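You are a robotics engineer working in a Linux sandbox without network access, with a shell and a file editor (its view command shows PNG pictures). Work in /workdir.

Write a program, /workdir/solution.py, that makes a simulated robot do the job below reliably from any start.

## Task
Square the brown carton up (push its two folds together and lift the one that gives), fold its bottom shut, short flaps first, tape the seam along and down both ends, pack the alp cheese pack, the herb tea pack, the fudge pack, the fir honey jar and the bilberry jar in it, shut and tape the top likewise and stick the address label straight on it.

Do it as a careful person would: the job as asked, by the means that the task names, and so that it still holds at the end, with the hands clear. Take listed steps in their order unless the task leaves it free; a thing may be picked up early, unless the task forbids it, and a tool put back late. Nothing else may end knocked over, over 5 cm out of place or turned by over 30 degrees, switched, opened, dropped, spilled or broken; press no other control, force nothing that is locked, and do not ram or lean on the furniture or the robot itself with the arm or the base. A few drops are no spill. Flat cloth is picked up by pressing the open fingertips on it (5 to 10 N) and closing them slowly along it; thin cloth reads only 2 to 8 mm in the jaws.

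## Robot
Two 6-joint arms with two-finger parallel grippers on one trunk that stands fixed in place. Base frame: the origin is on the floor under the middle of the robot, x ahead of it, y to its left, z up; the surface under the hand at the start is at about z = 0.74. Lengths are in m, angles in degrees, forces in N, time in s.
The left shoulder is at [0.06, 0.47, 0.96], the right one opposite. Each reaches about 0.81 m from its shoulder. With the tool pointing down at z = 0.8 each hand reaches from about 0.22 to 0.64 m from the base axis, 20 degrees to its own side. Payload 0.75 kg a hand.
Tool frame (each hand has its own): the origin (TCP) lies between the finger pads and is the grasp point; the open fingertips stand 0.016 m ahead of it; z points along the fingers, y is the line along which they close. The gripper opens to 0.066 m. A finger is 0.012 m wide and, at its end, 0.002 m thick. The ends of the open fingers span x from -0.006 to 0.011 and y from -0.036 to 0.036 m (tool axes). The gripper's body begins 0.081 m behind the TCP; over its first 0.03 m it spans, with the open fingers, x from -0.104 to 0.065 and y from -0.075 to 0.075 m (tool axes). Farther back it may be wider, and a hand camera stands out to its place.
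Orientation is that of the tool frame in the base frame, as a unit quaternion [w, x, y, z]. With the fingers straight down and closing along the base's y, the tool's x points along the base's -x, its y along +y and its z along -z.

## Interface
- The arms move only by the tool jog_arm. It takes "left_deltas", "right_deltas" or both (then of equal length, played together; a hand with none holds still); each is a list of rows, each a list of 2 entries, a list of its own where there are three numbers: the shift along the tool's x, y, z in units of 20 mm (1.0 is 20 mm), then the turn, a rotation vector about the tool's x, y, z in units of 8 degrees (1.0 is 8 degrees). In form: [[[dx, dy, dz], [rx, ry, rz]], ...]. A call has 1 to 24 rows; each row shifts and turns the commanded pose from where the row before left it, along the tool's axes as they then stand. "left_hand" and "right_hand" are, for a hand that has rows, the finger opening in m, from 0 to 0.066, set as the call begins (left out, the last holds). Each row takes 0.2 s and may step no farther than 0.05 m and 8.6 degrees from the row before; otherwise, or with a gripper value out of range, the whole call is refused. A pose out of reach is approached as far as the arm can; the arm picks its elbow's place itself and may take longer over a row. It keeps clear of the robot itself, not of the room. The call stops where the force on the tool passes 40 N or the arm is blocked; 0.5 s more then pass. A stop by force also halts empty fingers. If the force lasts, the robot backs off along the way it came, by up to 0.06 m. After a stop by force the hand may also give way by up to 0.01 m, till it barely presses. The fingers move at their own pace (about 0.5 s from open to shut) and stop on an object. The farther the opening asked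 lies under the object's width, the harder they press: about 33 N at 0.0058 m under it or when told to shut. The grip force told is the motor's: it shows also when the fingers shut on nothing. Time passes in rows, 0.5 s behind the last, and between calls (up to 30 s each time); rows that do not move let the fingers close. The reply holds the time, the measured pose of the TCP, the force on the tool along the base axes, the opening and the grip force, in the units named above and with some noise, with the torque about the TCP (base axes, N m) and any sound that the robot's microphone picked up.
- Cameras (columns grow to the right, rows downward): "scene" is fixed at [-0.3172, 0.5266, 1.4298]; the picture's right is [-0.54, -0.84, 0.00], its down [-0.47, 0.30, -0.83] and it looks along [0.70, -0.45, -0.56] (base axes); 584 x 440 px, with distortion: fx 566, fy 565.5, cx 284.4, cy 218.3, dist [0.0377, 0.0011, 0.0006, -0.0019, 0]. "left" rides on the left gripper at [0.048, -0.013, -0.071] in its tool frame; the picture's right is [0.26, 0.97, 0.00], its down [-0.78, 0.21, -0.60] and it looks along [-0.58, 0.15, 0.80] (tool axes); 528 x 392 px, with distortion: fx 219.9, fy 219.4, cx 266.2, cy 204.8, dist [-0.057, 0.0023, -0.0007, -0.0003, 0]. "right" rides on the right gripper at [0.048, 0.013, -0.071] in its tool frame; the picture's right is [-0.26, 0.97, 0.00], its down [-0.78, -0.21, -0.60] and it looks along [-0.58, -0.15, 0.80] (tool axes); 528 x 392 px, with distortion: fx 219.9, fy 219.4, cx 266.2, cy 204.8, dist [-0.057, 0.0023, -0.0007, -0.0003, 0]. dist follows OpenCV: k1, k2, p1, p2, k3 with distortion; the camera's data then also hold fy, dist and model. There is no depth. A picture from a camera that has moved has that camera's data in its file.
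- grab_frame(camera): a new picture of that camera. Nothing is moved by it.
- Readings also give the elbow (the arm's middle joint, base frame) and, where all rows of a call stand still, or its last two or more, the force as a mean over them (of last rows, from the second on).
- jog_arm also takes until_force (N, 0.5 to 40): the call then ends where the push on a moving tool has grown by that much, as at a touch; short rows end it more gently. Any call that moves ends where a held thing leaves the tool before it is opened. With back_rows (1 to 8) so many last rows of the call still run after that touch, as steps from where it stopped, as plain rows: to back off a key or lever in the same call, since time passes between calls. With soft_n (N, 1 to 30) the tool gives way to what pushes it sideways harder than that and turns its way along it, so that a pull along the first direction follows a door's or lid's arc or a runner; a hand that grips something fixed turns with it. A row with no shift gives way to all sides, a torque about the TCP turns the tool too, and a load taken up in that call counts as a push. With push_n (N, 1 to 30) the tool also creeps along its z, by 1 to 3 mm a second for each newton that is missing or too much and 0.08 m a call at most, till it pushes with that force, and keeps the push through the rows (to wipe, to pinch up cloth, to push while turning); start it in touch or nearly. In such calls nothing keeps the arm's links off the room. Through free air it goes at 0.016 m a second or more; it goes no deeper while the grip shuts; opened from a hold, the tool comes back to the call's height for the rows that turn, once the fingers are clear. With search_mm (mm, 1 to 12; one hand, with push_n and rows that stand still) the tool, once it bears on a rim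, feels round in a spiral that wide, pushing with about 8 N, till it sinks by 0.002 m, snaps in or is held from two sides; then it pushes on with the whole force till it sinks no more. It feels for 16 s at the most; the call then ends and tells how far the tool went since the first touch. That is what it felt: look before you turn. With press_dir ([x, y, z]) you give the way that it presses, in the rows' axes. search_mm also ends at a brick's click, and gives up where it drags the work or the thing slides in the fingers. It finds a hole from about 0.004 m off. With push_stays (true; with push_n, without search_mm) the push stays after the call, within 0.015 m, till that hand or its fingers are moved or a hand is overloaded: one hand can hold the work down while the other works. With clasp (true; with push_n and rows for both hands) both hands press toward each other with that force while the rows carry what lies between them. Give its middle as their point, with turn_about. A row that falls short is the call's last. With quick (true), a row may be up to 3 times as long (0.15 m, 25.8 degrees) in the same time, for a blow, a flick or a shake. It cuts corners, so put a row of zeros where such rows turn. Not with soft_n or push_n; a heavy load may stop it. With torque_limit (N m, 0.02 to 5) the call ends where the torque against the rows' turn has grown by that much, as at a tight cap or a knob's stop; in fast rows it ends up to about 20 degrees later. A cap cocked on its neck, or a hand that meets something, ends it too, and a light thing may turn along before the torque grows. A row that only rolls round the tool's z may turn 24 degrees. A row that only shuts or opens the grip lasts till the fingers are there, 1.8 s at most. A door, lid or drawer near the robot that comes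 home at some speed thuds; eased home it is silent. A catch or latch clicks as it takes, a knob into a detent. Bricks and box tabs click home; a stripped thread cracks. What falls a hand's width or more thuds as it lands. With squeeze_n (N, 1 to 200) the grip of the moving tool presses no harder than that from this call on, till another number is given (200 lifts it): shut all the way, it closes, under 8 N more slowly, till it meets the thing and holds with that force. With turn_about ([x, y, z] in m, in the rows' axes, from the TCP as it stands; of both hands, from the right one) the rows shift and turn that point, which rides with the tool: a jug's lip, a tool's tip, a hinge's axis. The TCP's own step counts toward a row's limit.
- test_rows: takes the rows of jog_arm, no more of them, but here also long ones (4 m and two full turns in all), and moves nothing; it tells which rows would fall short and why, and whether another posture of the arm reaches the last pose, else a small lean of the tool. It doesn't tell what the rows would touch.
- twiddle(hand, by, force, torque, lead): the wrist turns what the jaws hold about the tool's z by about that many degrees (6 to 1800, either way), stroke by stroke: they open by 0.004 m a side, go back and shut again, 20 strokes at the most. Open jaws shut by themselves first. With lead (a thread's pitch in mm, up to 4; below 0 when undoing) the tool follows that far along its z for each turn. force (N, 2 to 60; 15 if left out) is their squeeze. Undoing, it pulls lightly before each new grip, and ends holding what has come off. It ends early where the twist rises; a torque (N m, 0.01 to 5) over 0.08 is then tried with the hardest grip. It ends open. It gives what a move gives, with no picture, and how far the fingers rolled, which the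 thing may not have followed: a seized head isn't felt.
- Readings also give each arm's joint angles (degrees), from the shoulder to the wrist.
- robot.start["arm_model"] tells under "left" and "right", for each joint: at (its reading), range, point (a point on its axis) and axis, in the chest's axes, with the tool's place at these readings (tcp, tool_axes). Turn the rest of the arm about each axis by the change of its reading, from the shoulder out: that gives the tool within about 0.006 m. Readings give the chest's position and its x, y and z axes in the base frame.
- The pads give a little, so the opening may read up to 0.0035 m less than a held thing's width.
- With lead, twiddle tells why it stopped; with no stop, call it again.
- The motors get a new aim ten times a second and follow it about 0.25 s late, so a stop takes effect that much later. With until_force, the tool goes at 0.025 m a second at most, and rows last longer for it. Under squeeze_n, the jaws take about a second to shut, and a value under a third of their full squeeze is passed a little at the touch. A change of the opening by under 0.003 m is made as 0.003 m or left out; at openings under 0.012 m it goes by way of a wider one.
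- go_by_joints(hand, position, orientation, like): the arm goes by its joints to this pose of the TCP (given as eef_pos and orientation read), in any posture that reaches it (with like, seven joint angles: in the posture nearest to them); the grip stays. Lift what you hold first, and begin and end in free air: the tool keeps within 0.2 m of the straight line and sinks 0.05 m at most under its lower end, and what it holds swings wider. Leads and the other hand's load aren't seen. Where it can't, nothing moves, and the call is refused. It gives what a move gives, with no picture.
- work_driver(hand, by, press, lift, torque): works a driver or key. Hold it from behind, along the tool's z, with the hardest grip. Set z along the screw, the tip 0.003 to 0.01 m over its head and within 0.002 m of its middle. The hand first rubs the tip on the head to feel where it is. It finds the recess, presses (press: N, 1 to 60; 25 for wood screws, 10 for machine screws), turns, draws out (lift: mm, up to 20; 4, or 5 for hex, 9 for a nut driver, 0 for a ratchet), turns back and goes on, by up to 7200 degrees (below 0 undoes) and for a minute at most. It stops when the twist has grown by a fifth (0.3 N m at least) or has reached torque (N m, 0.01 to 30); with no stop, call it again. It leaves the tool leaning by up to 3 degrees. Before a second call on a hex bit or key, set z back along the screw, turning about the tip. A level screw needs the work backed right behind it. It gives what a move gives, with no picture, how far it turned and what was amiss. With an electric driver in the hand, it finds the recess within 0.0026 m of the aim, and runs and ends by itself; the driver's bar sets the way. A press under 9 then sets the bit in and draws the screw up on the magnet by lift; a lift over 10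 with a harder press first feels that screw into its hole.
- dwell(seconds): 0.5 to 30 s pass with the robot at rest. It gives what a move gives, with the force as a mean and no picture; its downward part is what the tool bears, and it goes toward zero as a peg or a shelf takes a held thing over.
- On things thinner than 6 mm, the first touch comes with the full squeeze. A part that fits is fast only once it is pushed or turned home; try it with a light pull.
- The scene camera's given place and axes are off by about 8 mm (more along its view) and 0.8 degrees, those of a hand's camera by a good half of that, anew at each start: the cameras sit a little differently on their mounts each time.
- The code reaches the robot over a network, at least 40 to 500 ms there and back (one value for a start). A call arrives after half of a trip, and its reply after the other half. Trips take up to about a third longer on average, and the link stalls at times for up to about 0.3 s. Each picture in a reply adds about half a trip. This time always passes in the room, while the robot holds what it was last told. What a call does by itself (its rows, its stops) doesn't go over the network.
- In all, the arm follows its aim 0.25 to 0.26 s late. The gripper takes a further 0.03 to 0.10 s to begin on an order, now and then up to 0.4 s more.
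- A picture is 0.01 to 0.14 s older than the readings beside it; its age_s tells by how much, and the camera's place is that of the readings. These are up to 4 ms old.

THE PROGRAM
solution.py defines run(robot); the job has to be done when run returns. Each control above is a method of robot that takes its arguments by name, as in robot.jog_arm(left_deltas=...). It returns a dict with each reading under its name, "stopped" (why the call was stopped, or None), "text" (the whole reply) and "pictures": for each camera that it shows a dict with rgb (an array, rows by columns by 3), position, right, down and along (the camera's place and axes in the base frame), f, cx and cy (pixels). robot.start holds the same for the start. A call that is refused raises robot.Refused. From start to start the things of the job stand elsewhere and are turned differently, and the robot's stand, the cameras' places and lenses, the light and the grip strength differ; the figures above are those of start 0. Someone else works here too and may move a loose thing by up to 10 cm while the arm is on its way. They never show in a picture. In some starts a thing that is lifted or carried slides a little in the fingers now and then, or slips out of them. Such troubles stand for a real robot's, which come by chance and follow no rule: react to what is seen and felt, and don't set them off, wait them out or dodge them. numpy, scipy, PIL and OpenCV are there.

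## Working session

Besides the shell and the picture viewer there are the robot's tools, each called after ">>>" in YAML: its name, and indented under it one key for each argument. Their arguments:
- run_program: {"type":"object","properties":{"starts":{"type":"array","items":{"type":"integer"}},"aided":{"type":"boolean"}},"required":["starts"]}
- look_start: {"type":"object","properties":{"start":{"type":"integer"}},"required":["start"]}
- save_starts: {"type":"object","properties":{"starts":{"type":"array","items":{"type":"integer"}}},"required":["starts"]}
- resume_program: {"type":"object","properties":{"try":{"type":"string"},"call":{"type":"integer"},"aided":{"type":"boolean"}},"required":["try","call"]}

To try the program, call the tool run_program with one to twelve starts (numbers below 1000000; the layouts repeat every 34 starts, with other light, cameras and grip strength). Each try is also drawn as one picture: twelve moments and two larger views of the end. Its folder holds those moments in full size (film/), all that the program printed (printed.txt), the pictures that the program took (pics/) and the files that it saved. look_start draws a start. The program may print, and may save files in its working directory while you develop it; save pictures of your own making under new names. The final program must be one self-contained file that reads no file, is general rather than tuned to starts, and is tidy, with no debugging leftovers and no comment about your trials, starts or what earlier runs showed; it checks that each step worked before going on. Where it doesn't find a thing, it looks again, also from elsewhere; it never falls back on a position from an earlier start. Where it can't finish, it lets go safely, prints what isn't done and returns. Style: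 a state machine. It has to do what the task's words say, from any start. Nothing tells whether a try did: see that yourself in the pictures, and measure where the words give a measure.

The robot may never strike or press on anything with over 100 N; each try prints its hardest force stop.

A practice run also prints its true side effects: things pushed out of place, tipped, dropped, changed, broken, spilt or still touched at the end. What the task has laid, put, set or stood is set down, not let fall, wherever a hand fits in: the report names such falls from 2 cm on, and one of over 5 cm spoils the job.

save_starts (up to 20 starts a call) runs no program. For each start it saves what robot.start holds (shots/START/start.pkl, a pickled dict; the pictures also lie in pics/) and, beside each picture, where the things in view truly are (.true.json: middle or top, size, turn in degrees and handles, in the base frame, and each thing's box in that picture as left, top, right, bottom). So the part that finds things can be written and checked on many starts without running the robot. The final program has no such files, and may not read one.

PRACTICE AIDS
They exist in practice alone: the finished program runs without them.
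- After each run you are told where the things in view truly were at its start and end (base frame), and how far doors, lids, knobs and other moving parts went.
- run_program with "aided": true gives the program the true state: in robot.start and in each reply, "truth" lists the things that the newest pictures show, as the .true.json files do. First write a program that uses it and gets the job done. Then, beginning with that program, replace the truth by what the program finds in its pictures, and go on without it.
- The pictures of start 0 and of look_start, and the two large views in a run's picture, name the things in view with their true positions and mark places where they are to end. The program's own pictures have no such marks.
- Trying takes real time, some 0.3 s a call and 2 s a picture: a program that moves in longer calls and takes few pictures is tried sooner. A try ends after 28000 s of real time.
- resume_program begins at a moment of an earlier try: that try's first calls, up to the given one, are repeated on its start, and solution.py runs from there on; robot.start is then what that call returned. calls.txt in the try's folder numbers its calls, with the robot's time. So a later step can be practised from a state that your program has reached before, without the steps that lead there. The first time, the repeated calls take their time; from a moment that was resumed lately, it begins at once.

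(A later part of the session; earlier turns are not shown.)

>>> run_program:
  starts: [100,101,102,103,104,105,106,107,108,109,110,111]

```text
start 100: the program ran to its end; ended at 1349 s after 745 calls; force stops 0; side effects: none; picture: runs/081_start100/film.png
truly, at the start (base frame, m): brown carton middle [0.468, 0.135, 0.742], turned -90.0 degrees; alp cheese pack middle [0.335, 0.383, 0.761], turned 75.0 degrees; brown carton inside top [0.418, 0.135, 0.828], turned -90.0 degrees; herb tea pack middle [0.421, 0.339, 0.762], turned -91.0 degrees; fudge pack middle [0.627, 0.37, 0.756], turned -62.0 degrees; fir honey jar middle [0.37, 0.483, 0.764], turned 115.0 degrees; bilberry jar middle [0.523, 0.304, 0.764], turned 91.0 degrees; address label middle [0.443, -0.4, 0.815], turned -90.0 degrees; brown carton back bottom flap middle [0.369, -0.035, 0.752], turned to 0.0 degrees (shut 90.0, open 0.0); brown carton back wall middle [0.468, -0.035, 0.752], turned to 178.0 degrees (shut 90.0, open 0.0); brown carton front bottom flap middle [0.369, 0.135, 0.742], turned to 0.0 degrees (shut 90.0, open 0.0); brown carton left bottom flap middle [0.373, 0.17, 0.749], turned to 0.0 degrees (shut 90.0, open 0.0); brown carton left wall middle [0.468, 0.17, 0.749], turned to 2.0 degrees (shut 90.0, open 0.0); brown carton back top flap middle [0.567, -0.035, 0.752], turned to 0.0 degrees (shut 90.0, open 0.0); brown carton front top flap middle [0.567, 0.135, 0.742], turned to 0.0 degrees (shut 90.0, open 0.0); brown carton left top flap middle [0.563, 0.17, 0.749], turned to 0.0 degrees (shut 90.0, open 0.0)
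truly, at the end (base frame, m): brown carton middle [0.414, 0.052, 0.797], turned -23.0 degrees; address label middle [0.366, -0.066, 0.855], turned 67.0 degrees; label feeder middle [0.469, -0.4, 0.777], turned -90.0 degrees; red tape gun middle [0.495, -0.242, 0.769], turned 9.0 degrees; brown carton back wall middle [0.345, -0.107, 0.797], turned to 89.7 degrees (shut 90.0, open 0.0); brown carton back top flap middle [0.362, -0.067, 0.853], turned to 90.2 degrees (shut 90.0, open 0.0); brown carton right top flap middle [0.452, -0.058, 0.849], turned to 90.0 degrees (shut 90.0, open 0.0); brown carton front top flap middle [0.397, 0.013, 0.853], turned to 90.2 degrees (shut 90.0, open 0.0); brown carton left top flap middle [0.307, 0.003, 0.849], turned to 90.0 degrees (shut 90.0, open 0.0); brown carton right wall middle [0.492, -0.075, 0.797], turned to 90.3 degrees (shut 90.0, open 0.0); brown carton left wall middle [0.268, 0.02, 0.797], turned to 90.3 degrees (shut 90.0, open 0.0); brown carton back bottom flap middle [0.362, -0.067, 0.742], turned to 90.0 degrees (shut 90.0, open 0.0)
truly, parts that move: brown carton back bottom flap turns from 90 (shut) to 0 (open) degrees: 0 at the start, -2.6 to 90.3 on the way, 90 at the end; brown carton back wall turns from 90 (shut) to 0 (open) degrees: 178 at the start, 45 to 178 on the way, 89.7 at the end; brown carton front bottom flap turns from 90 (shut) to 0 (open) degrees: 0 at the start, -0.7 to 90.3 on the way, 90 at the end; brown carton left bottom flap turns from 90 (shut) to 0 (open) degrees: 0 at the start, 0 to 148.2 on the way, 89.8 at the end; brown carton left wall turns from 90 (shut) to 0 (open) degrees: 2 at the start, 2 to 135 on the way, 90.3 at the end; brown carton back top flap turns from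 90 (shut) to 0 (open) degrees: 0 at the start, -83.4 to 90.3 on the way, 90.2 at the end; brown carton front top flap turns from 90 (shut) to 0 (open) degrees: 0 at the start, -82.3 to 90.3 on the way, 90.2 at the end; brown carton left top flap turns from 90 (shut) to 0 (open) degrees: 0 at the start, -82.6 to 127 on the way, 90 at the end
While trying to open its top: the carton has been moved.

start 101: the program ran to its end; ended at 1229 s after 707 calls; force stops 0; side effects: none; picture: runs/081_start101/film.png
truly, at the start (base frame, m): alp cheese pack middle [0.239, 0.306, 0.761], turned 168.0 degrees; brown carton inside top [0.352, 0.117, 0.828], turned -115.0 degrees; herb tea pack middle [0.356, 0.356, 0.762], turned -75.0 degrees; fudge pack middle [0.318, 0.494, 0.756], turned 28.0 degrees; fir honey jar middle [0.508, 0.38, 0.764], turned 174.0 degrees; bilberry jar middle [0.458, 0.291, 0.764], turned 101.0 degrees; address label middle [0.316, -0.457, 0.815], turned -94.0 degrees; brown carton back wall middle [0.325, -0.058, 0.752], turned to 178.0 degrees (shut 90.0, open 0.0); brown carton right wall middle [0.31, -0.09, 0.745], turned to 2.0 degrees (shut 90.0, open 0.0); brown carton back top flap middle [0.414, -0.1, 0.752], turned to 0.0 degrees (shut 90.0, open 0.0); brown carton back bottom flap middle [0.235, -0.016, 0.752], turned to 0.0 degrees (shut 90.0, open 0.0); brown carton left wall middle [0.411, 0.128, 0.749], turned to 2.0 degrees (shut 90.0, open 0.0); brown carton front top flap middle [0.486, 0.054, 0.742], turned to 0.0 degrees (shut 90.0, open 0.0); brown carton front bottom flap middle [0.307, 0.138, 0.742], turned to 0.0 degrees (shut 90.0, open 0.0); brown carton left top flap middle [0.497, 0.087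, 0.749], turned to 0.0 degrees (shut 90.0, open 0.0); brown carton left bottom flap middle [0.325, 0.168, 0.749], turned to 0.0 degrees (shut 90.0, open 0.0)
truly, at the end (base frame, m): brown carton middle [0.396, 0.048, 0.797], turned -25.0 degrees; address label middle [0.346, -0.068, 0.855], turned 63.0 degrees; label feeder middle [0.342, -0.458, 0.777], turned -94.0 degrees; red tape gun middle [0.461, -0.286, 0.769], turned 2.0 degrees; brown carton back wall middle [0.325, -0.111, 0.797], turned to 91.0 degrees (shut 90.0, open 0.0); brown carton back top flap middle [0.343, -0.072, 0.853], turned to 90.2 degrees (shut 90.0, open 0.0); brown carton right top flap middle [0.431, -0.066, 0.849], turned to 89.9 degrees (shut 90.0, open 0.0); brown carton right wall middle [0.471, -0.084, 0.797], turned to 89.0 degrees (shut 90.0, open 0.0); brown carton front top flap middle [0.378, 0.008, 0.853], turned to 90.2 degrees (shut 90.0, open 0.0); brown carton left top flap middle [0.29, 0.003, 0.849], turned to 89.9 degrees (shut 90.0, open 0.0)
truly, parts that move: brown carton back wall turns from 90 (shut) to 0 (open) degrees: 178 at the start, 45 to 178 on the way, 91 at the end; brown carton right wall turns from 90 (shut) to 0 (open) degrees: 2 at the start, 2 to 135 on the way, 89 at the end; brown carton back top flap turns from 90 (shut) to 0 (open) degrees: 0 at the start, -86.1 to 90.3 on the way, 90.2 at the end; brown carton back bottom flap turns from 90 (shut) to 0 (open) degrees: 0 at the start, -3.1 to 90.3 on the way, 90 at the end; brown carton left wall turns from 90 (shut) to 0 (open) degrees: 2 at the start, 2 to 135 on the way, 89 at the end; brown carton front top flap turns from 90 (shut) to 0 (open) degrees: 0 at the start, -81.5 to 90.3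 on the way, 90.2 at the end; brown carton front bottom flap turns from 90 (shut) to 0 (open) degrees: 0 at the start, 0 to 90.3 on the way, 90 at the end; brown carton left top flap turns from 90 (shut) to 0 (open) degrees: 0 at the start, -86 to 127.1 on the way, 89.9 at the end
While trying to take up the goods: the arm stopped: stopped in row 7 (left hand): the held thing left the tool; the commanded pose is now the measured one.

start 102: the program ran to its end; ended at 1059 s after 575 calls; force stops 0; side effects: none; picture: runs/081_start102/film.png
truly, at the start (base frame, m): brown carton middle [0.387, -0.003, 0.742], turned -63.0 degrees; alp cheese pack middle [0.303, 0.24, 0.761], turned -24.0 degrees; brown carton inside top [0.342, -0.026, 0.828], turned -63.0 degrees; herb tea pack middle [0.356, 0.436, 0.762], turned -78.0 degrees; fudge pack middle [0.427, 0.233, 0.756], turned 44.0 degrees; fir honey jar middle [0.523, 0.209, 0.764], turned 104.0 degrees; bilberry jar middle [0.3, 0.335, 0.764], turned -164.0 degrees; address label middle [0.483, -0.588, 0.815], turned -68.0 degrees; brown carton left bottom flap middle [0.286, -0.016, 0.749], turned to 0.0 degrees (shut 90.0, open 0.0); brown carton front bottom flap middle [0.299, -0.049, 0.742], turned to 0.0 degrees (shut 90.0, open 0.0); brown carton left wall middle [0.37, 0.028, 0.749], turned to 2.0 degrees (shut 90.0, open 0.0); brown carton left top flap middle [0.455, 0.071, 0.749], turned to 0.0 degrees (shut 90.0, open 0.0); brown carton back bottom flap middle [0.376, -0.2, 0.752], turned to 0.0 degrees (shut 90.0, open 0.0); brown carton front top flap middle [0.474, 0.042, 0.742], turned to 0.0 degrees (shut 90.0, open 0.0); brown carton back wall middle [0.464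, -0.154, 0.752], turned to 178.0 degrees (shut 90.0, open 0.0); brown carton back top flap middle [0.552, -0.109, 0.752], turned to 0.0 degrees (shut 90.0, open 0.0)
truly, at the end (base frame, m): brown carton middle [0.397, 0.056, 0.797], turned -25.0 degrees; alp cheese pack middle [0.437, -0.028, 0.768], turned -26.0 degrees; brown carton inside top [0.361, -0.023, 0.748], turned -25.0 degrees; herb tea pack middle [0.309, 0.037, 0.77], turned -117.0 degrees; fudge pack middle [0.34, -0.049, 0.76], turned -115.0 degrees; fir honey jar middle [0.465, 0.198, 0.765], turned 90.0 degrees; bilberry jar middle [0.3, 0.335, 0.764], turned -164.0 degrees; address label middle [0.483, -0.588, 0.815], turned -68.0 degrees; brown carton back top flap middle [0.312, -0.13, 0.883], turned to -46.2 degrees (shut 90.0, open 0.0); brown carton front top flap middle [0.411, 0.084, 0.883], turned to -45.7 degrees (shut 90.0, open 0.0); label feeder middle [0.507, -0.578, 0.777], turned -68.0 degrees; red tape gun middle [0.554, -0.41, 0.769], turned -13.0 degrees; brown carton back wall middle [0.325, -0.102, 0.797], turned to 90.6 degrees (shut 90.0, open 0.0); brown carton right top flap middle [0.5, -0.088, 0.879], turned to -46.3 degrees (shut 90.0, open 0.0); brown carton left top flap middle [0.224, 0.041, 0.88], turned to -43.8 degrees (shut 90.0, open 0.0); brown carton right wall middle [0.471, -0.075, 0.797], turned to 89.4 degrees (shut 90.0, open 0.0)
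truly, parts that move: brown carton left bottom flap turns from 90 (shut) to 0 (open) degrees: 0 at the start, 0 to 139.6 on the way, 89.8 at the end; brown carton front bottom flap turns from 90 (shut) to 0 (open) degrees: 0 at the start, -1.5 to 90.3 on the way, 90.1 at the end; brown carton left wall turns from 90 (shut) to 0 (open) degrees: 2 at the start, 2 to 135 on the way, 89.4 at the end; brown carton left top flap turns from 90 (shut) to 0 (open) degrees: 0 at the start, -81.9 to 0 on the way, -43.8 at the end; brown carton back bottom flap turns from 90 (shut) to 0 (open) degrees: 0 at the start, -2.6 to 90.3 on the way, 90.1 at the end; brown carton front top flap turns from 90 (shut) to 0 (open) degrees: 0 at the start, -85.4 to 0.8 on the way, -45.7 at the end; brown carton back wall turns from 90 (shut) to 0 (open) degrees: 178 at the start, 45 to 178 on the way, 90.6 at the end; brown carton back top flap turns from 90 (shut) to 0 (open) degrees: 0 at the start, -85.6 to 2.3 on the way, -46.2 at the end
While trying to take up the goods: the arm stopped: stopped in row 8 (left hand): the held thing left the tool; the commanded pose is now the measured one.
While trying to take up the goods: the fir honey jar has been moved.
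While trying to take up the goods: the fir honey jar has been moved.
While trying to take up the goods: the fir honey jar has been moved.
While trying to take up the goods: the fir honey jar is not in the hand.
While trying to take up the goods: the fir honey jar has been moved.
Giving up at the carton's top, with 3 of 5 goods packed. Not done: take up the goods, and all that follows it.

start 103: the program ran to its end; ended at 1412 s after 695 calls; force stops 0; side effects: none; picture: runs/081_start103/film.png
truly, at the start (base frame, m): brown carton middle [0.418, 0.085, 0.742], turned -90.0 degrees; alp cheese pack middle [0.353, 0.302, 0.761], turned 19.0 degrees; brown carton inside top [0.368, 0.085, 0.828], turned -90.0 degrees; herb tea pack middle [0.52, 0.42, 0.762], turned -135.0 degrees; fudge pack middle [0.486, 0.273, 0.756], turned 155.0 degrees; fir honey jar middle [0.382, 0.494, 0.764], turned -117.0 degrees; bilberry jar middle [0.268, 0.436, 0.764], turned 41.0 degrees; address label middle [0.393, -0.45, 0.815], turned -90.0 degrees; brown carton back bottom flap middle [0.319, -0.085, 0.752], turned to 0.0 degrees (shut 90.0, open 0.0); brown carton back wall middle [0.418, -0.085, 0.752], turned to 178.0 degrees (shut 90.0, open 0.0); brown carton front bottom flap middle [0.319, 0.085, 0.742], turned to 0.0 degrees (shut 90.0, open 0.0); brown carton left bottom flap middle [0.323, 0.12, 0.749], turned to 0.0 degrees (shut 90.0, open 0.0); brown carton left wall middle [0.418, 0.12, 0.749], turned to 2.0 degrees (shut 90.0, open 0.0); brown carton back top flap middle [0.517, -0.085, 0.752], turned to 0.0 degrees (shut 90.0, open 0.0); brown carton front top flap middle [0.517, 0.085, 0.742], turned to 0.0 degrees (shut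 90.0, open 0.0); brown carton left top flap middle [0.513, 0.12, 0.749], turned to 0.0 degrees (shut 90.0, open 0.0)
truly, at the end (base frame, m): brown carton middle [0.394, 0.048, 0.797], turned -27.0 degrees; address label middle [0.339, -0.065, 0.855], turned 63.0 degrees; label feeder middle [0.419, -0.45, 0.777], turned -90.0 degrees; red tape gun middle [0.454, -0.291, 0.769], turned 5.0 degrees; brown carton back top flap middle [0.338, -0.07, 0.853], turned to 90.2 degrees (shut 90.0, open 0.0); brown carton back wall middle [0.318, -0.108, 0.797], turned to 90.9 degrees (shut 90.0, open 0.0); brown carton right top flap middle [0.426, -0.066, 0.849], turned to 89.9 degrees (shut 90.0, open 0.0); brown carton right wall middle [0.465, -0.085, 0.797], turned to 89.1 degrees (shut 90.0, open 0.0); brown carton front top flap middle [0.375, 0.009, 0.853], turned to 90.2 degrees (shut 90.0, open 0.0); brown carton left top flap middle [0.286, 0.005, 0.849], turned to 89.9 degrees (shut 90.0, open 0.0)
truly, parts that move: brown carton back bottom flap turns from 90 (shut) to 0 (open) degrees: 0 at the start, -2.6 to 90.3 on the way, 90 at the end; brown carton back wall turns from 90 (shut) to 0 (open) degrees: 178 at the start, 45 to 178 on the way, 90.9 at the end; brown carton front bottom flap turns from 90 (shut) to 0 (open) degrees: 0 at the start, 0 to 90.3 on the way, 90 at the end; brown carton left bottom flap turns from 90 (shut) to 0 (open) degrees: 0 at the start, 0 to 146.8 on the way, 89.7 at the end; brown carton left wall turns from 90 (shut) to 0 (open) degrees: 2 at the start, 2 to 135 on the way, 89.1 at the end; brown carton back top flap turns from 90 (shut) to 0 (open) degrees: 0 at the start, -85 to 90.3 on the way, 90.2 at the end;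 brown carton front top flap turns from 90 (shut) to 0 (open) degrees: 0 at the start, -80.1 to 90.3 on the way, 90.2 at the end; brown carton left top flap turns from 90 (shut) to 0 (open) degrees: 0 at the start, -85.7 to 127.1 on the way, 89.9 at the end

start 104: the program ran to its end; ended at 1558 s after 928 calls; force stops 1, the hardest at 41 N; side effects: none; picture: runs/081_start104/film.png
truly, at the start (base frame, m): brown carton middle [0.389, 0.124, 0.742], turned -79.0 degrees; alp cheese pack middle [0.398, 0.362, 0.761], turned 173.0 degrees; brown carton inside top [0.341, 0.114, 0.828], turned -79.0 degrees; herb tea pack middle [0.555, 0.295, 0.762], turned -92.0 degrees; fudge pack middle [0.553, 0.457, 0.756], turned 79.0 degrees; fir honey jar middle [0.378, 0.507, 0.764], turned -87.0 degrees; bilberry jar middle [0.674, 0.411, 0.764], turned -126.0 degrees; address label middle [0.377, -0.448, 0.815], turned -59.0 degrees; brown carton back bottom flap middle [0.325, -0.062, 0.752], turned to 0.0 degrees (shut 90.0, open 0.0); brown carton back wall middle [0.422, -0.043, 0.752], turned to 178.0 degrees (shut 90.0, open 0.0); brown carton front bottom flap middle [0.292, 0.105, 0.742], turned to 0.0 degrees (shut 90.0, open 0.0); brown carton left bottom flap middle [0.29, 0.14, 0.749], turned to 0.0 degrees (shut 90.0, open 0.0); brown carton left wall middle [0.383, 0.158, 0.749], turned to 2.0 degrees (shut 90.0, open 0.0); brown carton back top flap middle [0.519, -0.024, 0.752], turned to 0.0 degrees (shut 90.0, open 0.0); brown carton front top flap middle [0.486, 0.143, 0.742], turned to 0.0 degrees (shut 90.0, open 0.0); brown carton left top flap middle [0.476, 0.176, 0.749], turned to 0.0 degrees (shut 90.0, open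 0.0)
truly, at the end (base frame, m): brown carton middle [0.402, 0.064, 0.797], turned -23.0 degrees; address label middle [0.361, -0.057, 0.855], turned -112.0 degrees; label feeder middle [0.399, -0.434, 0.777], turned -59.0 degrees; red tape gun middle [0.476, -0.234, 0.769], turned 12.0 degrees; brown carton back wall middle [0.337, -0.097, 0.797], turned to 91.2 degrees (shut 90.0, open 0.0); brown carton back top flap middle [0.354, -0.057, 0.853], turned to 90.2 degrees (shut 90.0, open 0.0); brown carton right top flap middle [0.442, -0.048, 0.849], turned to 89.9 degrees (shut 90.0, open 0.0); brown carton front top flap middle [0.385, 0.024, 0.853], turned to 90.2 degrees (shut 90.0, open 0.0); brown carton left top flap middle [0.297, 0.015, 0.849], turned to 89.9 degrees (shut 90.0, open 0.0); brown carton right wall middle [0.482, -0.064, 0.797], turned to 88.8 degrees (shut 90.0, open 0.0); brown carton left wall middle [0.257, 0.031, 0.797], turned to 88.8 degrees (shut 90.0, open 0.0)
truly, parts that move: brown carton back bottom flap turns from 90 (shut) to 0 (open) degrees: 0 at the start, -2.6 to 90.4 on the way, 90 at the end; brown carton back wall turns from 90 (shut) to 0 (open) degrees: 178 at the start, 45 to 178 on the way, 91.2 at the end; brown carton front bottom flap turns from 90 (shut) to 0 (open) degrees: 0 at the start, 0 to 90.4 on the way, 90 at the end; brown carton left bottom flap turns from 90 (shut) to 0 (open) degrees: 0 at the start, 0 to 147.1 on the way, 89.8 at the end; brown carton left wall turns from 90 (shut) to 0 (open) degrees: 2 at the start, 2 to 135 on the way, 88.8 at the end; brown carton back top flap turns from 90 (shut) to 0 (open) degrees: 0 at the start, -86.8 to 90.3 on the way, 90.2 at the end; brown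 carton front top flap turns from 90 (shut) to 0 (open) degrees: 0 at the start, -82.9 to 90.3 on the way, 90.2 at the end; brown carton left top flap turns from 90 (shut) to 0 (open) degrees: 0 at the start, -85.2 to 127 on the way, 89.9 at the end
While trying to square the carton up: the arm stopped: stopped in row 1 (left hand): the force on the tool passed its limit at 41 N (the readings are from after the stop); the commanded pose is now the measured one.
While trying to square the carton up: a finger missed its fold.
While trying to check the tape: there is not enough tape on the seam.

start 105: the program ran to its end; ended at 1325 s after 766 calls; force stops 0; side effects: none; picture: runs/081_start105/film.png
truly, at the start (base frame, m): brown carton middle [0.468, -0.015, 0.742], turned -90.0 degrees; alp cheese pack middle [0.333, 0.167, 0.761], turned 174.0 degrees; brown carton inside top [0.418, -0.015, 0.828], turned -90.0 degrees; herb tea pack middle [0.388, 0.36, 0.762], turned 97.0 degrees; fudge pack middle [0.648, 0.151, 0.756], turned 177.0 degrees; fir honey jar middle [0.596, 0.253, 0.764], turned 78.0 degrees; bilberry jar middle [0.526, 0.28, 0.764], turned 0.0 degrees; address label middle [0.443, -0.55, 0.815], turned -90.0 degrees; brown carton back bottom flap middle [0.369, -0.185, 0.752], turned to 0.0 degrees (shut 90.0, open 0.0); brown carton front bottom flap middle [0.369, -0.015, 0.742], turned to 0.0 degrees (shut 90.0, open 0.0); brown carton left bottom flap middle [0.373, 0.02, 0.749], turned to 0.0 degrees (shut 90.0, open 0.0); brown carton back wall middle [0.468, -0.185, 0.752], turned to 178.0 degrees (shut 90.0, open 0.0); brown carton left wall middle [0.468, 0.02, 0.749], turned to 2.0 degrees (shut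 90.0, open 0.0); brown carton back top flap middle [0.567, -0.185, 0.752], turned to 0.0 degrees (shut 90.0, open 0.0); brown carton front top flap middle [0.567, -0.015, 0.742], turned to 0.0 degrees (shut 90.0, open 0.0); brown carton left top flap middle [0.563, 0.02, 0.749], turned to 0.0 degrees (shut 90.0, open 0.0)
truly, at the end (base frame, m): brown carton middle [0.389, 0.051, 0.797], turned -24.0 degrees; address label middle [0.336, -0.065, 0.855], turned 66.0 degrees; red tape gun middle [0.498, -0.392, 0.769], turned -7.0 degrees; label feeder middle [0.469, -0.55, 0.777], turned -90.0 degrees; brown carton back wall middle [0.319, -0.108, 0.797], turned to 90.8 degrees (shut 90.0, open 0.0); brown carton back top flap middle [0.337, -0.069, 0.853], turned to 90.2 degrees (shut 90.0, open 0.0); brown carton right top flap middle [0.426, -0.061, 0.849], turned to 89.9 degrees (shut 90.0, open 0.0); brown carton right wall middle [0.465, -0.079, 0.797], turned to 89.2 degrees (shut 90.0, open 0.0); brown carton front top flap middle [0.371, 0.012, 0.853], turned to 90.2 degrees (shut 90.0, open 0.0); brown carton left top flap middle [0.283, 0.004, 0.849], turned to 89.9 degrees (shut 90.0, open 0.0); brown carton back bottom flap middle [0.337, -0.069, 0.742], turned to 90.0 degrees (shut 90.0, open 0.0)
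truly, parts that move: brown carton back bottom flap turns from 90 (shut) to 0 (open) degrees: 0 at the start, -2.5 to 90.5 on the way, 90 at the end; brown carton front bottom flap turns from 90 (shut) to 0 (open) degrees: 0 at the start, 0 to 90.5 on the way, 90 at the end; brown carton left bottom flap turns from 90 (shut) to 0 (open) degrees: 0 at the start, 0 to 147.9 on the way, 89.8 at the end; brown carton back wall turns from 90 (shut) to 0 (open) degrees: 178 at the start, 45 to 178 on the way, 90.8 at the end; brown carton left wall turns from 90 (shut) to 0 (open) degrees: 2 at the start, 2 to 135 on the way, 89.2 at the end; brown carton back top flap turns from 90 (shut) to 0 (open) degrees: 0 at the start, -84.2 to 90.3 on the way, 90.2 at the end; brown carton front top flap turns from 90 (shut) to 0 (open) degrees: 0 at the start, -81.5 to 90.3 on the way, 90.2 at the end; brown carton left top flap turns from 90 (shut) to 0 (open) degrees: 0 at the start, -86.5 to 127.1 on the way, 89.9 at the end
While trying to bring the goods within easy reach: the arm stopped: stopped in row 8 (left hand): the held thing left the tool; the commanded pose is now the measured one.
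While trying to take up the goods: the herb tea pack is not in the hand.
While trying to take up the goods: the arm stopped: stopped in row 6 (left hand): the held thing left the tool; the commanded pose is now the measured one.

start 106: the program ran to its end; ended at 1473 s after 758 calls; force stops 0; side effects: none; picture: runs/081_start106/film.png
truly, at the start (base frame, m): brown carton middle [0.271, 0.074, 0.742], turned -78.0 degrees; alp cheese pack middle [0.249, 0.255, 0.761], turned 179.0 degrees; brown carton inside top [0.222, 0.064, 0.828], turned -78.0 degrees; herb tea pack middle [0.317, 0.451, 0.762], turned -71.0 degrees; fudge pack middle [0.364, 0.299, 0.756], turned -11.0 degrees; fir honey jar middle [0.474, 0.462, 0.764], turned -168.0 degrees; bilberry jar middle [0.515, 0.333, 0.764], turned -174.0 degrees; address label middle [0.265, -0.484, 0.815], turned -121.0 degrees; brown carton back top flap middle [0.402, -0.072, 0.752], turned to 0.0 degrees (shut 90.0, open 0.0); brown carton front top flap middle [0.368, 0.094, 0.742], turned to 0.0 degrees (shut 90.0, open 0.0); brown carton back wall middle [0.305, -0.092, 0.752], turned to 178.0 degrees (shut 90.0, open 0.0); brown carton left top flap middle [0.357, 0.128, 0.749], turned to 0.0 degrees (shut 90.0, open 0.0); brown carton left wall middle [0.264, 0.109, 0.749], turned to 2.0 degrees (shut 90.0, open 0.0); brown carton back bottom flap middle [0.209, -0.112, 0.752], turned to 0.0 degrees (shut 90.0, open 0.0); brown carton front bottom flap middle [0.174, 0.054, 0.742], turned to 0.0 degrees (shut 90.0, open 0.0); brown carton left bottom flap middle [0.171, 0.089, 0.749], turned to 0.0 degrees (shut 90.0, open 0.0)
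truly, at the end (base frame, m): brown carton middle [0.399, 0.052, 0.797], turned -25.0 degrees; address label middle [0.348, -0.063, 0.855], turned 63.0 degrees; label feeder middle [0.287, -0.497, 0.777], turned -121.0 degrees; red tape gun middle [0.48, -0.316, 0.769], turned 4.0 degrees; brown carton back wall middle [0.326, -0.106, 0.797], turned to 90.8 degrees (shut 90.0, open 0.0); brown carton back top flap middle [0.345, -0.067, 0.853], turned to 90.2 degrees (shut 90.0, open 0.0); brown carton right top flap middle [0.433, -0.061, 0.849], turned to 89.9 degrees (shut 90.0, open 0.0); brown carton right wall middle [0.472, -0.08, 0.797], turned to 89.2 degrees (shut 90.0, open 0.0); brown carton front top flap middle [0.38, 0.013, 0.853], turned to 90.1 degrees (shut 90.0, open 0.0); brown carton left top flap middle [0.292, 0.007, 0.849], turned to 89.9 degrees (shut 90.0, open 0.0); brown carton left wall middle [0.252, 0.025, 0.797], turned to 89.2 degrees (shut 90.0, open 0.0)
truly, parts that move: brown carton back top flap turns from 90 (shut) to 0 (open) degrees: 0 at the start, -85.9 to 90.3 on the way, 90.2 at the end; brown carton front top flap turns from 90 (shut) to 0 (open) degrees: 0 at the start, -78 to 90.3 on the way, 90.1 at the end; brown carton back wall turns from 90 (shut) to 0 (open) degrees: 178 at the start, 45 to 178 on the way, 90.8 at the end; brown carton left top flap turns from 90 (shut) to 0 (open) degrees: 0 at the start, -87 to 126.9 on the way, 89.9 at the end; brown carton left wall turns from 90 (shut) to 0 (open) degrees: 2 at the start, 2 to 135 on the way, 89.2 at the end; brown carton back bottom flap turns from 90 (shut) to 0 (open) degrees: 0 at the start, -2.6 to 90.3 on the way, 90 at the end; brown carton front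 bottom flap turns from 90 (shut) to 0 (open) degrees: 0 at the start, -1.5 to 90.3 on the way, 90 at the end; brown carton left bottom flap turns from 90 (shut) to 0 (open) degrees: 0 at the start, 0 to 138.9 on the way, 89.7 at the end
While trying to take up the tape gun: the arm stopped: stopped in row 7 (right hand): the held thing left the tool; the commanded pose is now the measured one.
While trying to take up the goods: the fudge pack has been moved.

start 107: the program ran to its end; ended at 1348 s after 764 calls; force stops 2, the hardest at 42 N; side effects: none; picture: runs/081_start107/film.png
truly, at the start (base frame, m): brown carton middle [0.368, 0.135, 0.742], turned -90.0 degrees; alp cheese pack middle [0.296, 0.422, 0.761], turned -92.0 degrees; brown carton inside top [0.318, 0.135, 0.828], turned -90.0 degrees; herb tea pack middle [0.541, 0.388, 0.762], turned -117.0 degrees; fudge pack middle [0.36, 0.332, 0.756], turned -168.0 degrees; fir honey jar middle [0.348, 0.546, 0.764], turned -177.0 degrees; bilberry jar middle [0.218, 0.499, 0.764], turned -15.0 degrees; address label middle [0.343, -0.4, 0.815], turned -90.0 degrees; brown carton back bottom flap middle [0.269, -0.035, 0.752], turned to 0.0 degrees (shut 90.0, open 0.0); brown carton front bottom flap middle [0.269, 0.135, 0.742], turned to 0.0 degrees (shut 90.0, open 0.0); brown carton back wall middle [0.368, -0.035, 0.752], turned to 178.0 degrees (shut 90.0, open 0.0); brown carton left bottom flap middle [0.273, 0.17, 0.749], turned to 0.0 degrees (shut 90.0, open 0.0); brown carton left wall middle [0.368, 0.17, 0.749], turned to 2.0 degrees (shut 90.0, open 0.0); brown carton back top flap middle [0.467, -0.035, 0.752], turned to 0.0 degrees (shut 90.0,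 open 0.0); brown carton front top flap middle [0.467, 0.135, 0.742], turned to 0.0 degrees (shut 90.0, open 0.0); brown carton left top flap middle [0.463, 0.17, 0.749], turned to 0.0 degrees (shut 90.0, open 0.0)
truly, at the end (base frame, m): brown carton middle [0.39, 0.058, 0.797], turned -25.0 degrees; address label middle [0.339, -0.057, 0.855], turned 64.0 degrees; label feeder middle [0.367, -0.403, 0.777], turned -87.0 degrees; red tape gun middle [0.394, -0.251, 0.769], turned 5.0 degrees; brown carton back wall middle [0.318, -0.101, 0.797], turned to 90.9 degrees (shut 90.0, open 0.0); brown carton back top flap middle [0.336, -0.061, 0.853], turned to 90.3 degrees (shut 90.0, open 0.0); brown carton right top flap middle [0.425, -0.056, 0.849], turned to 90.0 degrees (shut 90.0, open 0.0); brown carton front top flap middle [0.371, 0.018, 0.853], turned to 90.2 degrees (shut 90.0, open 0.0); brown carton right wall middle [0.464, -0.074, 0.797], turned to 89.1 degrees (shut 90.0, open 0.0); brown carton left top flap middle [0.283, 0.013, 0.849], turned to 90.0 degrees (shut 90.0, open 0.0); brown carton left wall middle [0.243, 0.03, 0.797], turned to 89.1 degrees (shut 90.0, open 0.0)
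truly, parts that move: brown carton back bottom flap turns from 90 (shut) to 0 (open) degrees: 0 at the start, -2.6 to 90.3 on the way, 90 at the end; brown carton front bottom flap turns from 90 (shut) to 0 (open) degrees: 0 at the start, 0 to 90.3 on the way, 90 at the end; brown carton back wall turns from 90 (shut) to 0 (open) degrees: 178 at the start, 45 to 178 on the way, 90.9 at the end; brown carton left bottom flap turns from 90 (shut) to 0 (open) degrees: 0 at the start, 0 to 148.4 on the way, 89.8 at the end; brown carton left wall turns from 90 (shut) to 0 (open) degrees: 2 at the start, 2 to 91.4 on the way, 89.1 at the end; brown carton back top flap turns from 90 (shut) to 0 (open) degrees: 0 at the start, -86.6 to 90.3 on the way, 90.3 at the end; brown carton front top flap turns from 90 (shut) to 0 (open) degrees: 0 at the start, -80.9 to 90.3 on the way, 90.2 at the end; brown carton left top flap turns from 90 (shut) to 0 (open) degrees: 0 at the start, -86.8 to 127 on the way, 90 at the end
While trying to take up the goods: the arm stopped: stopped in row 5 (left hand): the held thing left the tool; the commanded pose is now the measured one.
While trying to take up the goods: the bilberry jar has been moved.
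While trying to take up the tape gun: the arm stopped: stopped in row 10 (right hand): the force on the tool passed its limit at 42 N (the readings are from after the stop); the commanded pose is now the measured one.
While trying to take up the tape gun: the arm stopped: stopped in row 10 (right hand): the force on the tool passed its limit at 40 N (the readings are from after the stop); the commanded pose is now the measured one.

start 108: the program ran to its end; ended at 1778 s after 885 calls; force stops 0; side effects: none; picture: runs/081_start108/film.png
truly, at the start (base frame, m): brown carton middle [0.405, 0.048, 0.742], turned -78.0 degrees; alp cheese pack middle [0.362, 0.257, 0.761], turned 44.0 degrees; brown carton inside top [0.357, 0.038, 0.828], turned -78.0 degrees; herb tea pack middle [0.461, 0.297, 0.762], turned 86.0 degrees; fudge pack middle [0.639, 0.366, 0.756], turned 135.0 degrees; fir honey jar middle [0.365, 0.404, 0.764], turned 97.0 degrees; bilberry jar middle [0.534, 0.424, 0.764], turned -3.0 degrees; address label middle [0.413, -0.53, 0.815], turned -83.0 degrees; brown carton back bottom flap middle [0.343, -0.139, 0.752], turned to 0.0 degrees (shut 90.0, open 0.0); brown carton back wall middle [0.44, -0.119, 0.752], turned to 178.0 degrees (shut 90.0, open 0.0); brown carton front bottom flap middle [0.308, 0.028, 0.742], turned to 0.0 degrees (shut 90.0, open 0.0); brown carton left bottom flap middle [0.305, 0.063, 0.749], turned to 0.0 degrees (shut 90.0, open 0.0); brown carton left wall middle [0.398, 0.082, 0.749], turned to 2.0 degrees (shut 90.0, open 0.0); brown carton back top flap middle [0.536, -0.099, 0.752], turned to 0.0 degrees (shut 90.0, open 0.0); brown carton front top flap middle [0.502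, 0.068, 0.742], turned to 0.0 degrees (shut 90.0, open 0.0); brown carton left top flap middle [0.491, 0.101, 0.749], turned to 0.0 degrees (shut 90.0, open 0.0)
truly, at the end (base frame, m): brown carton middle [0.386, 0.048, 0.797], turned -22.0 degrees; address label middle [0.413, -0.53, 0.815], turned -83.0 degrees; label feeder middle [0.439, -0.527, 0.777], turned -83.0 degrees; red tape gun middle [0.481, -0.34, 0.769], turned -6.0 degrees; brown carton back wall middle [0.327, -0.116, 0.797], turned to 91.9 degrees (shut 90.0, open 0.0); brown carton back top flap middle [0.343, -0.075, 0.853], turned to 90.2 degrees (shut 90.0, open 0.0); brown carton right top flap middle [0.429, -0.064, 0.849], turned to 90.0 degrees (shut 90.0, open 0.0); brown carton right wall middle [0.469, -0.079, 0.797], turned to 88.1 degrees (shut 90.0, open 0.0); brown carton front top flap middle [0.37, 0.008, 0.853], turned to 90.3 degrees (shut 90.0, open 0.0); brown carton left top flap middle [0.283, -0.004, 0.849], turned to 90.0 degrees (shut 90.0, open 0.0)
truly, parts that move: brown carton back bottom flap turns from 90 (shut) to 0 (open) degrees: 0 at the start, -2.6 to 90.3 on the way, 90 at the end; brown carton back wall turns from 90 (shut) to 0 (open) degrees: 178 at the start, 45 to 178 on the way, 91.9 at the end; brown carton front bottom flap turns from 90 (shut) to 0 (open) degrees: 0 at the start, -1.5 to 90.3 on the way, 90 at the end; brown carton left bottom flap turns from 90 (shut) to 0 (open) degrees: 0 at the start, 0 to 140.3 on the way, 89.7 at the end; brown carton left wall turns from 90 (shut) to 0 (open) degrees: 2 at the start, 2 to 135 on the way, 88.1 at the end; brown carton back top flap turns from 90 (shut) to 0 (open) degrees: 0 at the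 start, -87.3 to 90.3 on the way, 90.2 at the end; brown carton front top flap turns from 90 (shut) to 0 (open) degrees: 0 at the start, -80.4 to 90.3 on the way, 90.3 at the end; brown carton left top flap turns from 90 (shut) to 0 (open) degrees: 0 at the start, -87.7 to 127 on the way, 90 at the end
While trying to check the tape: there is not enough tape on the near end.
While trying to check the tape: there is not enough tape on the near end.
While trying to check the tape: there is not enough tape on the near end.
While trying to check the tape: there is not enough tape on the near end.
Giving up at the carton's top, with 5 of 5 goods packed. Not done: check the tape, and all that follows it.

start 109: the program ran to its end; ended at 1250 s after 692 calls; force stops 0; side effects: none; picture: runs/081_start109/film.png
truly, at the start (base frame, m): brown carton middle [0.444, 0.122, 0.742], turned -85.0 degrees; alp cheese pack middle [0.327, 0.489, 0.761], turned 155.0 degrees; brown carton inside top [0.394, 0.117, 0.828], turned -85.0 degrees; herb tea pack middle [0.355, 0.345, 0.762], turned 125.0 degrees; fudge pack middle [0.512, 0.517, 0.756], turned -175.0 degrees; fir honey jar middle [0.497, 0.349, 0.764], turned 45.0 degrees; bilberry jar middle [0.249, 0.34, 0.764], turned 5.0 degrees; address label middle [0.255, -0.421, 0.815], turned -99.0 degrees; brown carton back bottom flap middle [0.361, -0.057, 0.752], turned to 0.0 degrees (shut 90.0, open 0.0); brown carton right bottom flap middle [0.369, -0.092, 0.745], turned to -0.0 degrees (shut 90.0, open 0.0); brown carton back wall middle [0.46, -0.048, 0.752], turned to 178.0 degrees (shut 90.0, open 0.0); brown carton front bottom flap middle [0.345, 0.112, 0.742], turned to 0.0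 degrees (shut 90.0, open 0.0); brown carton left bottom flap middle [0.346, 0.147, 0.749], turned to 0.0 degrees (shut 90.0, open 0.0); brown carton left wall middle [0.44, 0.156, 0.749], turned to 2.0 degrees (shut 90.0, open 0.0); brown carton back top flap middle [0.558, -0.038, 0.752], turned to 0.0 degrees (shut 90.0, open 0.0); brown carton front top flap middle [0.542, 0.131, 0.742], turned to 0.0 degrees (shut 90.0, open 0.0)
truly, at the end (base frame, m): brown carton middle [0.392, 0.053, 0.797], turned -26.0 degrees; address label middle [0.338, -0.063, 0.855], turned 61.0 degrees; label feeder middle [0.281, -0.425, 0.777], turned -99.0 degrees; red tape gun middle [0.445, -0.258, 0.769], turned 1.0 degrees; brown carton back wall middle [0.317, -0.104, 0.797], turned to 90.9 degrees (shut 90.0, open 0.0); brown carton back top flap middle [0.336, -0.065, 0.853], turned to 90.2 degrees (shut 90.0, open 0.0); brown carton right top flap middle [0.424, -0.061, 0.849], turned to 89.9 degrees (shut 90.0, open 0.0); brown carton front top flap middle [0.372, 0.014, 0.853], turned to 90.2 degrees (shut 90.0, open 0.0); brown carton right wall middle [0.463, -0.08, 0.797], turned to 89.1 degrees (shut 90.0, open 0.0); brown carton left top flap middle [0.284, 0.01, 0.849], turned to 89.9 degrees (shut 90.0, open 0.0); brown carton left wall middle [0.245, 0.028, 0.797], turned to 89.1 degrees (shut 90.0, open 0.0); brown carton back bottom flap middle [0.336, -0.065, 0.742], turned to 90.0 degrees (shut 90.0, open 0.0)
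truly, parts that move: brown carton back bottom flap turns from 90 (shut) to 0 (open) degrees: 0 at the start, -3.3 to 90.4 on the way, 90 at the end; brown carton right bottom flap turns from 90 (shut) to 0 (open) degrees: -0 at the start, -0 to 147.6 on the way, 89.7 at the end; brown carton back wall turns from 90 (shut) to 0 (open) degrees: 178 at the start, 45 to 178 on the way, 90.9 at the end; brown carton front bottom flap turns from 90 (shut) to 0 (open) degrees: 0 at the start, -0.7 to 90.4 on the way, 90 at the end; brown carton left bottom flap turns from 90 (shut) to 0 (open) degrees: 0 at the start, 0 to 145.7 on the way, 89.8 at the end; brown carton left wall turns from 90 (shut) to 0 (open) degrees: 2 at the start, 2 to 135 on the way, 89.1 at the end; brown carton back top flap turns from 90 (shut) to 0 (open) degrees: 0 at the start, -85.4 to 90.3 on the way, 90.2 at the end; brown carton front top flap turns from 90 (shut) to 0 (open) degrees: 0 at the start, -83.8 to 90.3 on the way, 90.2 at the end

start 110: the program ran to its end; ended at 1533 s after 777 calls; force stops 0; side effects: none; picture: runs/081_start110/film.png
truly, at the start (base frame, m): brown carton middle [0.307, -0.055, 0.742], turned -59.0 degrees; alp cheese pack middle [0.343, 0.34, 0.761], turned 3.0 degrees; brown carton inside top [0.265, -0.081, 0.828], turned -59.0 degrees; herb tea pack middle [0.582, 0.154, 0.762], turned -50.0 degrees; fudge pack middle [0.334, 0.189, 0.756], turned 69.0 degrees; fir honey jar middle [0.227, 0.194, 0.764], turned -135.0 degrees; bilberry jar middle [0.426, 0.223, 0.764], turned -172.0 degrees; address label middle [0.289, -0.568, 0.815], turned -72.0 degrees; brown carton back wall middle [0.395, -0.201, 0.752],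 turned to 178.0 degrees (shut 90.0, open 0.0); brown carton back bottom flap middle [0.31, -0.252, 0.752], turned to 0.0 degrees (shut 90.0, open 0.0); brown carton back top flap middle [0.479, -0.15, 0.752], turned to 0.0 degrees (shut 90.0, open 0.0); brown carton left top flap middle [0.371, 0.024, 0.749], turned to 0.0 degrees (shut 90.0, open 0.0); brown carton left wall middle [0.289, -0.025, 0.749], turned to 2.0 degrees (shut 90.0, open 0.0); brown carton front bottom flap middle [0.222, -0.106, 0.742], turned to 0.0 degrees (shut 90.0, open 0.0); brown carton front top flap middle [0.392, -0.004, 0.742], turned to 0.0 degrees (shut 90.0, open 0.0); red tape gun middle [0.469, -0.379, 0.769], turned 10.0 degrees
truly, at the end (base frame, m): brown carton middle [0.395, 0.039, 0.797], turned -23.0 degrees; address label middle [0.349, -0.08, 0.855], turned -114.0 degrees; label feeder middle [0.313, -0.56, 0.777], turned -72.0 degrees; red tape gun middle [0.49, -0.379, 0.769], turned -5.0 degrees; brown carton back top flap middle [0.348, -0.083, 0.853], turned to 90.2 degrees (shut 90.0, open 0.0); brown carton back wall middle [0.331, -0.123, 0.797], turned to 91.7 degrees (shut 90.0, open 0.0); brown carton right top flap middle [0.435, -0.074, 0.849], turned to 89.9 degrees (shut 90.0, open 0.0); brown carton right wall middle [0.475, -0.09, 0.797], turned to 88.3 degrees (shut 90.0, open 0.0); brown carton left top flap middle [0.291, -0.01, 0.849], turned to 89.9 degrees (shut 90.0, open 0.0); brown carton back bottom flap middle [0.348, -0.083, 0.742], turned to 90.0 degrees (shut 90.0, open 0.0); brown carton front top flap middle [0.378, -0.001, 0.853], turned to 90.2 degrees (shut 90.0, open 0.0)
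truly, parts that move: brown carton back wall turns from 90 (shut) to 0 (open) degrees: 178 at the start, 45 to 178 on the way, 91.7 at the end; brown carton back bottom flap turns from 90 (shut) to 0 (open) degrees: 0 at the start, -2.5 to 90.4 on the way, 90 at the end; brown carton back top flap turns from 90 (shut) to 0 (open) degrees: 0 at the start, -85.5 to 90.3 on the way, 90.2 at the end; brown carton left top flap turns from 90 (shut) to 0 (open) degrees: 0 at the start, -86.9 to 127.1 on the way, 89.9 at the end; brown carton left wall turns from 90 (shut) to 0 (open) degrees: 2 at the start, 2 to 135 on the way, 88.3 at the end; brown carton front bottom flap turns from 90 (shut) to 0 (open) degrees: 0 at the start, 0 to 90.4 on the way, 90 at the end; brown carton front top flap turns from 90 (shut) to 0 (open) degrees: 0 at the start, -80.5 to 90.3 on the way, 90.2 at the end; brown carton left bottom flap turns from 90 (shut) to 0 (open) degrees: 0 at the start, 0 to 148.1 on the way, 89.7 at the end
While trying to stand it on end: a pose was out of reach.
While trying to take up the tape gun: the arm stopped: stopped in row 7 (right hand): the held thing left the tool; the commanded pose is now the measured one.

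start 111: the program ran to its end; ended at 1393 s after 785 calls; force stops 0; side effects: none; picture: runs/081_start111/film.png
truly, at the start (base frame, m): brown carton middle [0.418, -0.015, 0.742], turned -90.0 degrees; alp cheese pack middle [0.494, 0.385, 0.761], turned 29.0 degrees; brown carton inside top [0.368, -0.015, 0.828], turned -90.0 degrees; herb tea pack middle [0.403, 0.2, 0.762], turned -87.0 degrees; fudge pack middle [0.558, 0.196, 0.756], turned 147.0 degrees; fir honey jar middle [0.381, 0.362, 0.764], turned 6.0 degrees; bilberry jar middle [0.274, 0.344, 0.764], turned 80.0 degrees; address label middle [0.393, -0.55, 0.815], turned -90.0 degrees; brown carton left bottom flap middle [0.323, 0.02, 0.749], turned to 0.0 degrees (shut 90.0, open 0.0); brown carton front bottom flap middle [0.319, -0.015, 0.742], turned to 0.0 degrees (shut 90.0, open 0.0); brown carton back bottom flap middle [0.319, -0.185, 0.752], turned to 0.0 degrees (shut 90.0, open 0.0); brown carton left wall middle [0.418, 0.02, 0.749], turned to 2.0 degrees (shut 90.0, open 0.0); brown carton back wall middle [0.418, -0.185, 0.752], turned to 178.0 degrees (shut 90.0, open 0.0); brown carton left top flap middle [0.513, 0.02, 0.749], turned to 0.0 degrees (shut 90.0, open 0.0); brown carton front top flap middle [0.517, -0.015, 0.742], turned to 0.0 degrees (shut 90.0, open 0.0); brown carton back top flap middle [0.517, -0.185, 0.752], turned to 0.0 degrees (shut 90.0, open 0.0)
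truly, at the end (base frame, m): brown carton middle [0.388, 0.059, 0.797], turned -26.0 degrees; address label middle [0.333, -0.055, 0.855], turned 64.0 degrees; red tape gun middle [0.445, -0.388, 0.769], turned -7.0 degrees; label feeder middle [0.419, -0.55, 0.777], turned -90.0 degrees; brown carton back wall middle [0.311, -0.097, 0.797], turned to 90.3 degrees (shut 90.0, open 0.0); brown carton back top flap middle [0.331, -0.058, 0.853], turned to 90.2 degrees (shut 90.0, open 0.0); brown carton right top flap middle [0.42, -0.054, 0.849], turned to 90.0 degrees (shut 90.0, open 0.0); brown carton right wall middle [0.459, -0.073, 0.797], turned to 89.7 degrees (shut 90.0, open 0.0); brown carton front top flap middle [0.369, 0.02, 0.853], turned to 90.2 degrees (shut 90.0, open 0.0); brown carton left top flap middle [0.28, 0.016, 0.849], turned to 90.0 degrees (shut 90.0, open 0.0); brown carton left wall middle [0.241, 0.035, 0.797], turned to 89.7 degrees (shut 90.0, open 0.0)
truly, parts that move: brown carton left bottom flap turns from 90 (shut) to 0 (open) degrees: 0 at the start, 0 to 148.2 on the way, 89.8 at the end; brown carton front bottom flap turns from 90 (shut) to 0 (open) degrees: 0 at the start, 0 to 90.4 on the way, 90 at the end; brown carton back bottom flap turns from 90 (shut) to 0 (open) degrees: 0 at the start, -2.5 to 90.4 on the way, 90 at the end; brown carton left wall turns from 90 (shut) to 0 (open) degrees: 2 at the start, 2 to 135 on the way, 89.7 at the end; brown carton back wall turns from 90 (shut) to 0 (open) degrees: 178 at the start, 45 to 178 on the way, 90.3 at the end; brown carton left top flap turns from 90 (shut) to 0 (open) degrees: 0 at the start, -84.4 to 127 on the way, 90 at the end; brown carton front top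 flap turns from 90 (shut) to 0 (open) degrees: 0 at the start, -81 to 90.3 on the way, 90.2 at the end; brown carton back top flap turns from 90 (shut) to 0 (open) degrees: 0 at the start, -85.3 to 90.3 on the way, 90.2 at the end
While trying to find the things on the table: the herb tea pack was not found.
While trying to take up the goods: the bilberry jar has been moved.
```

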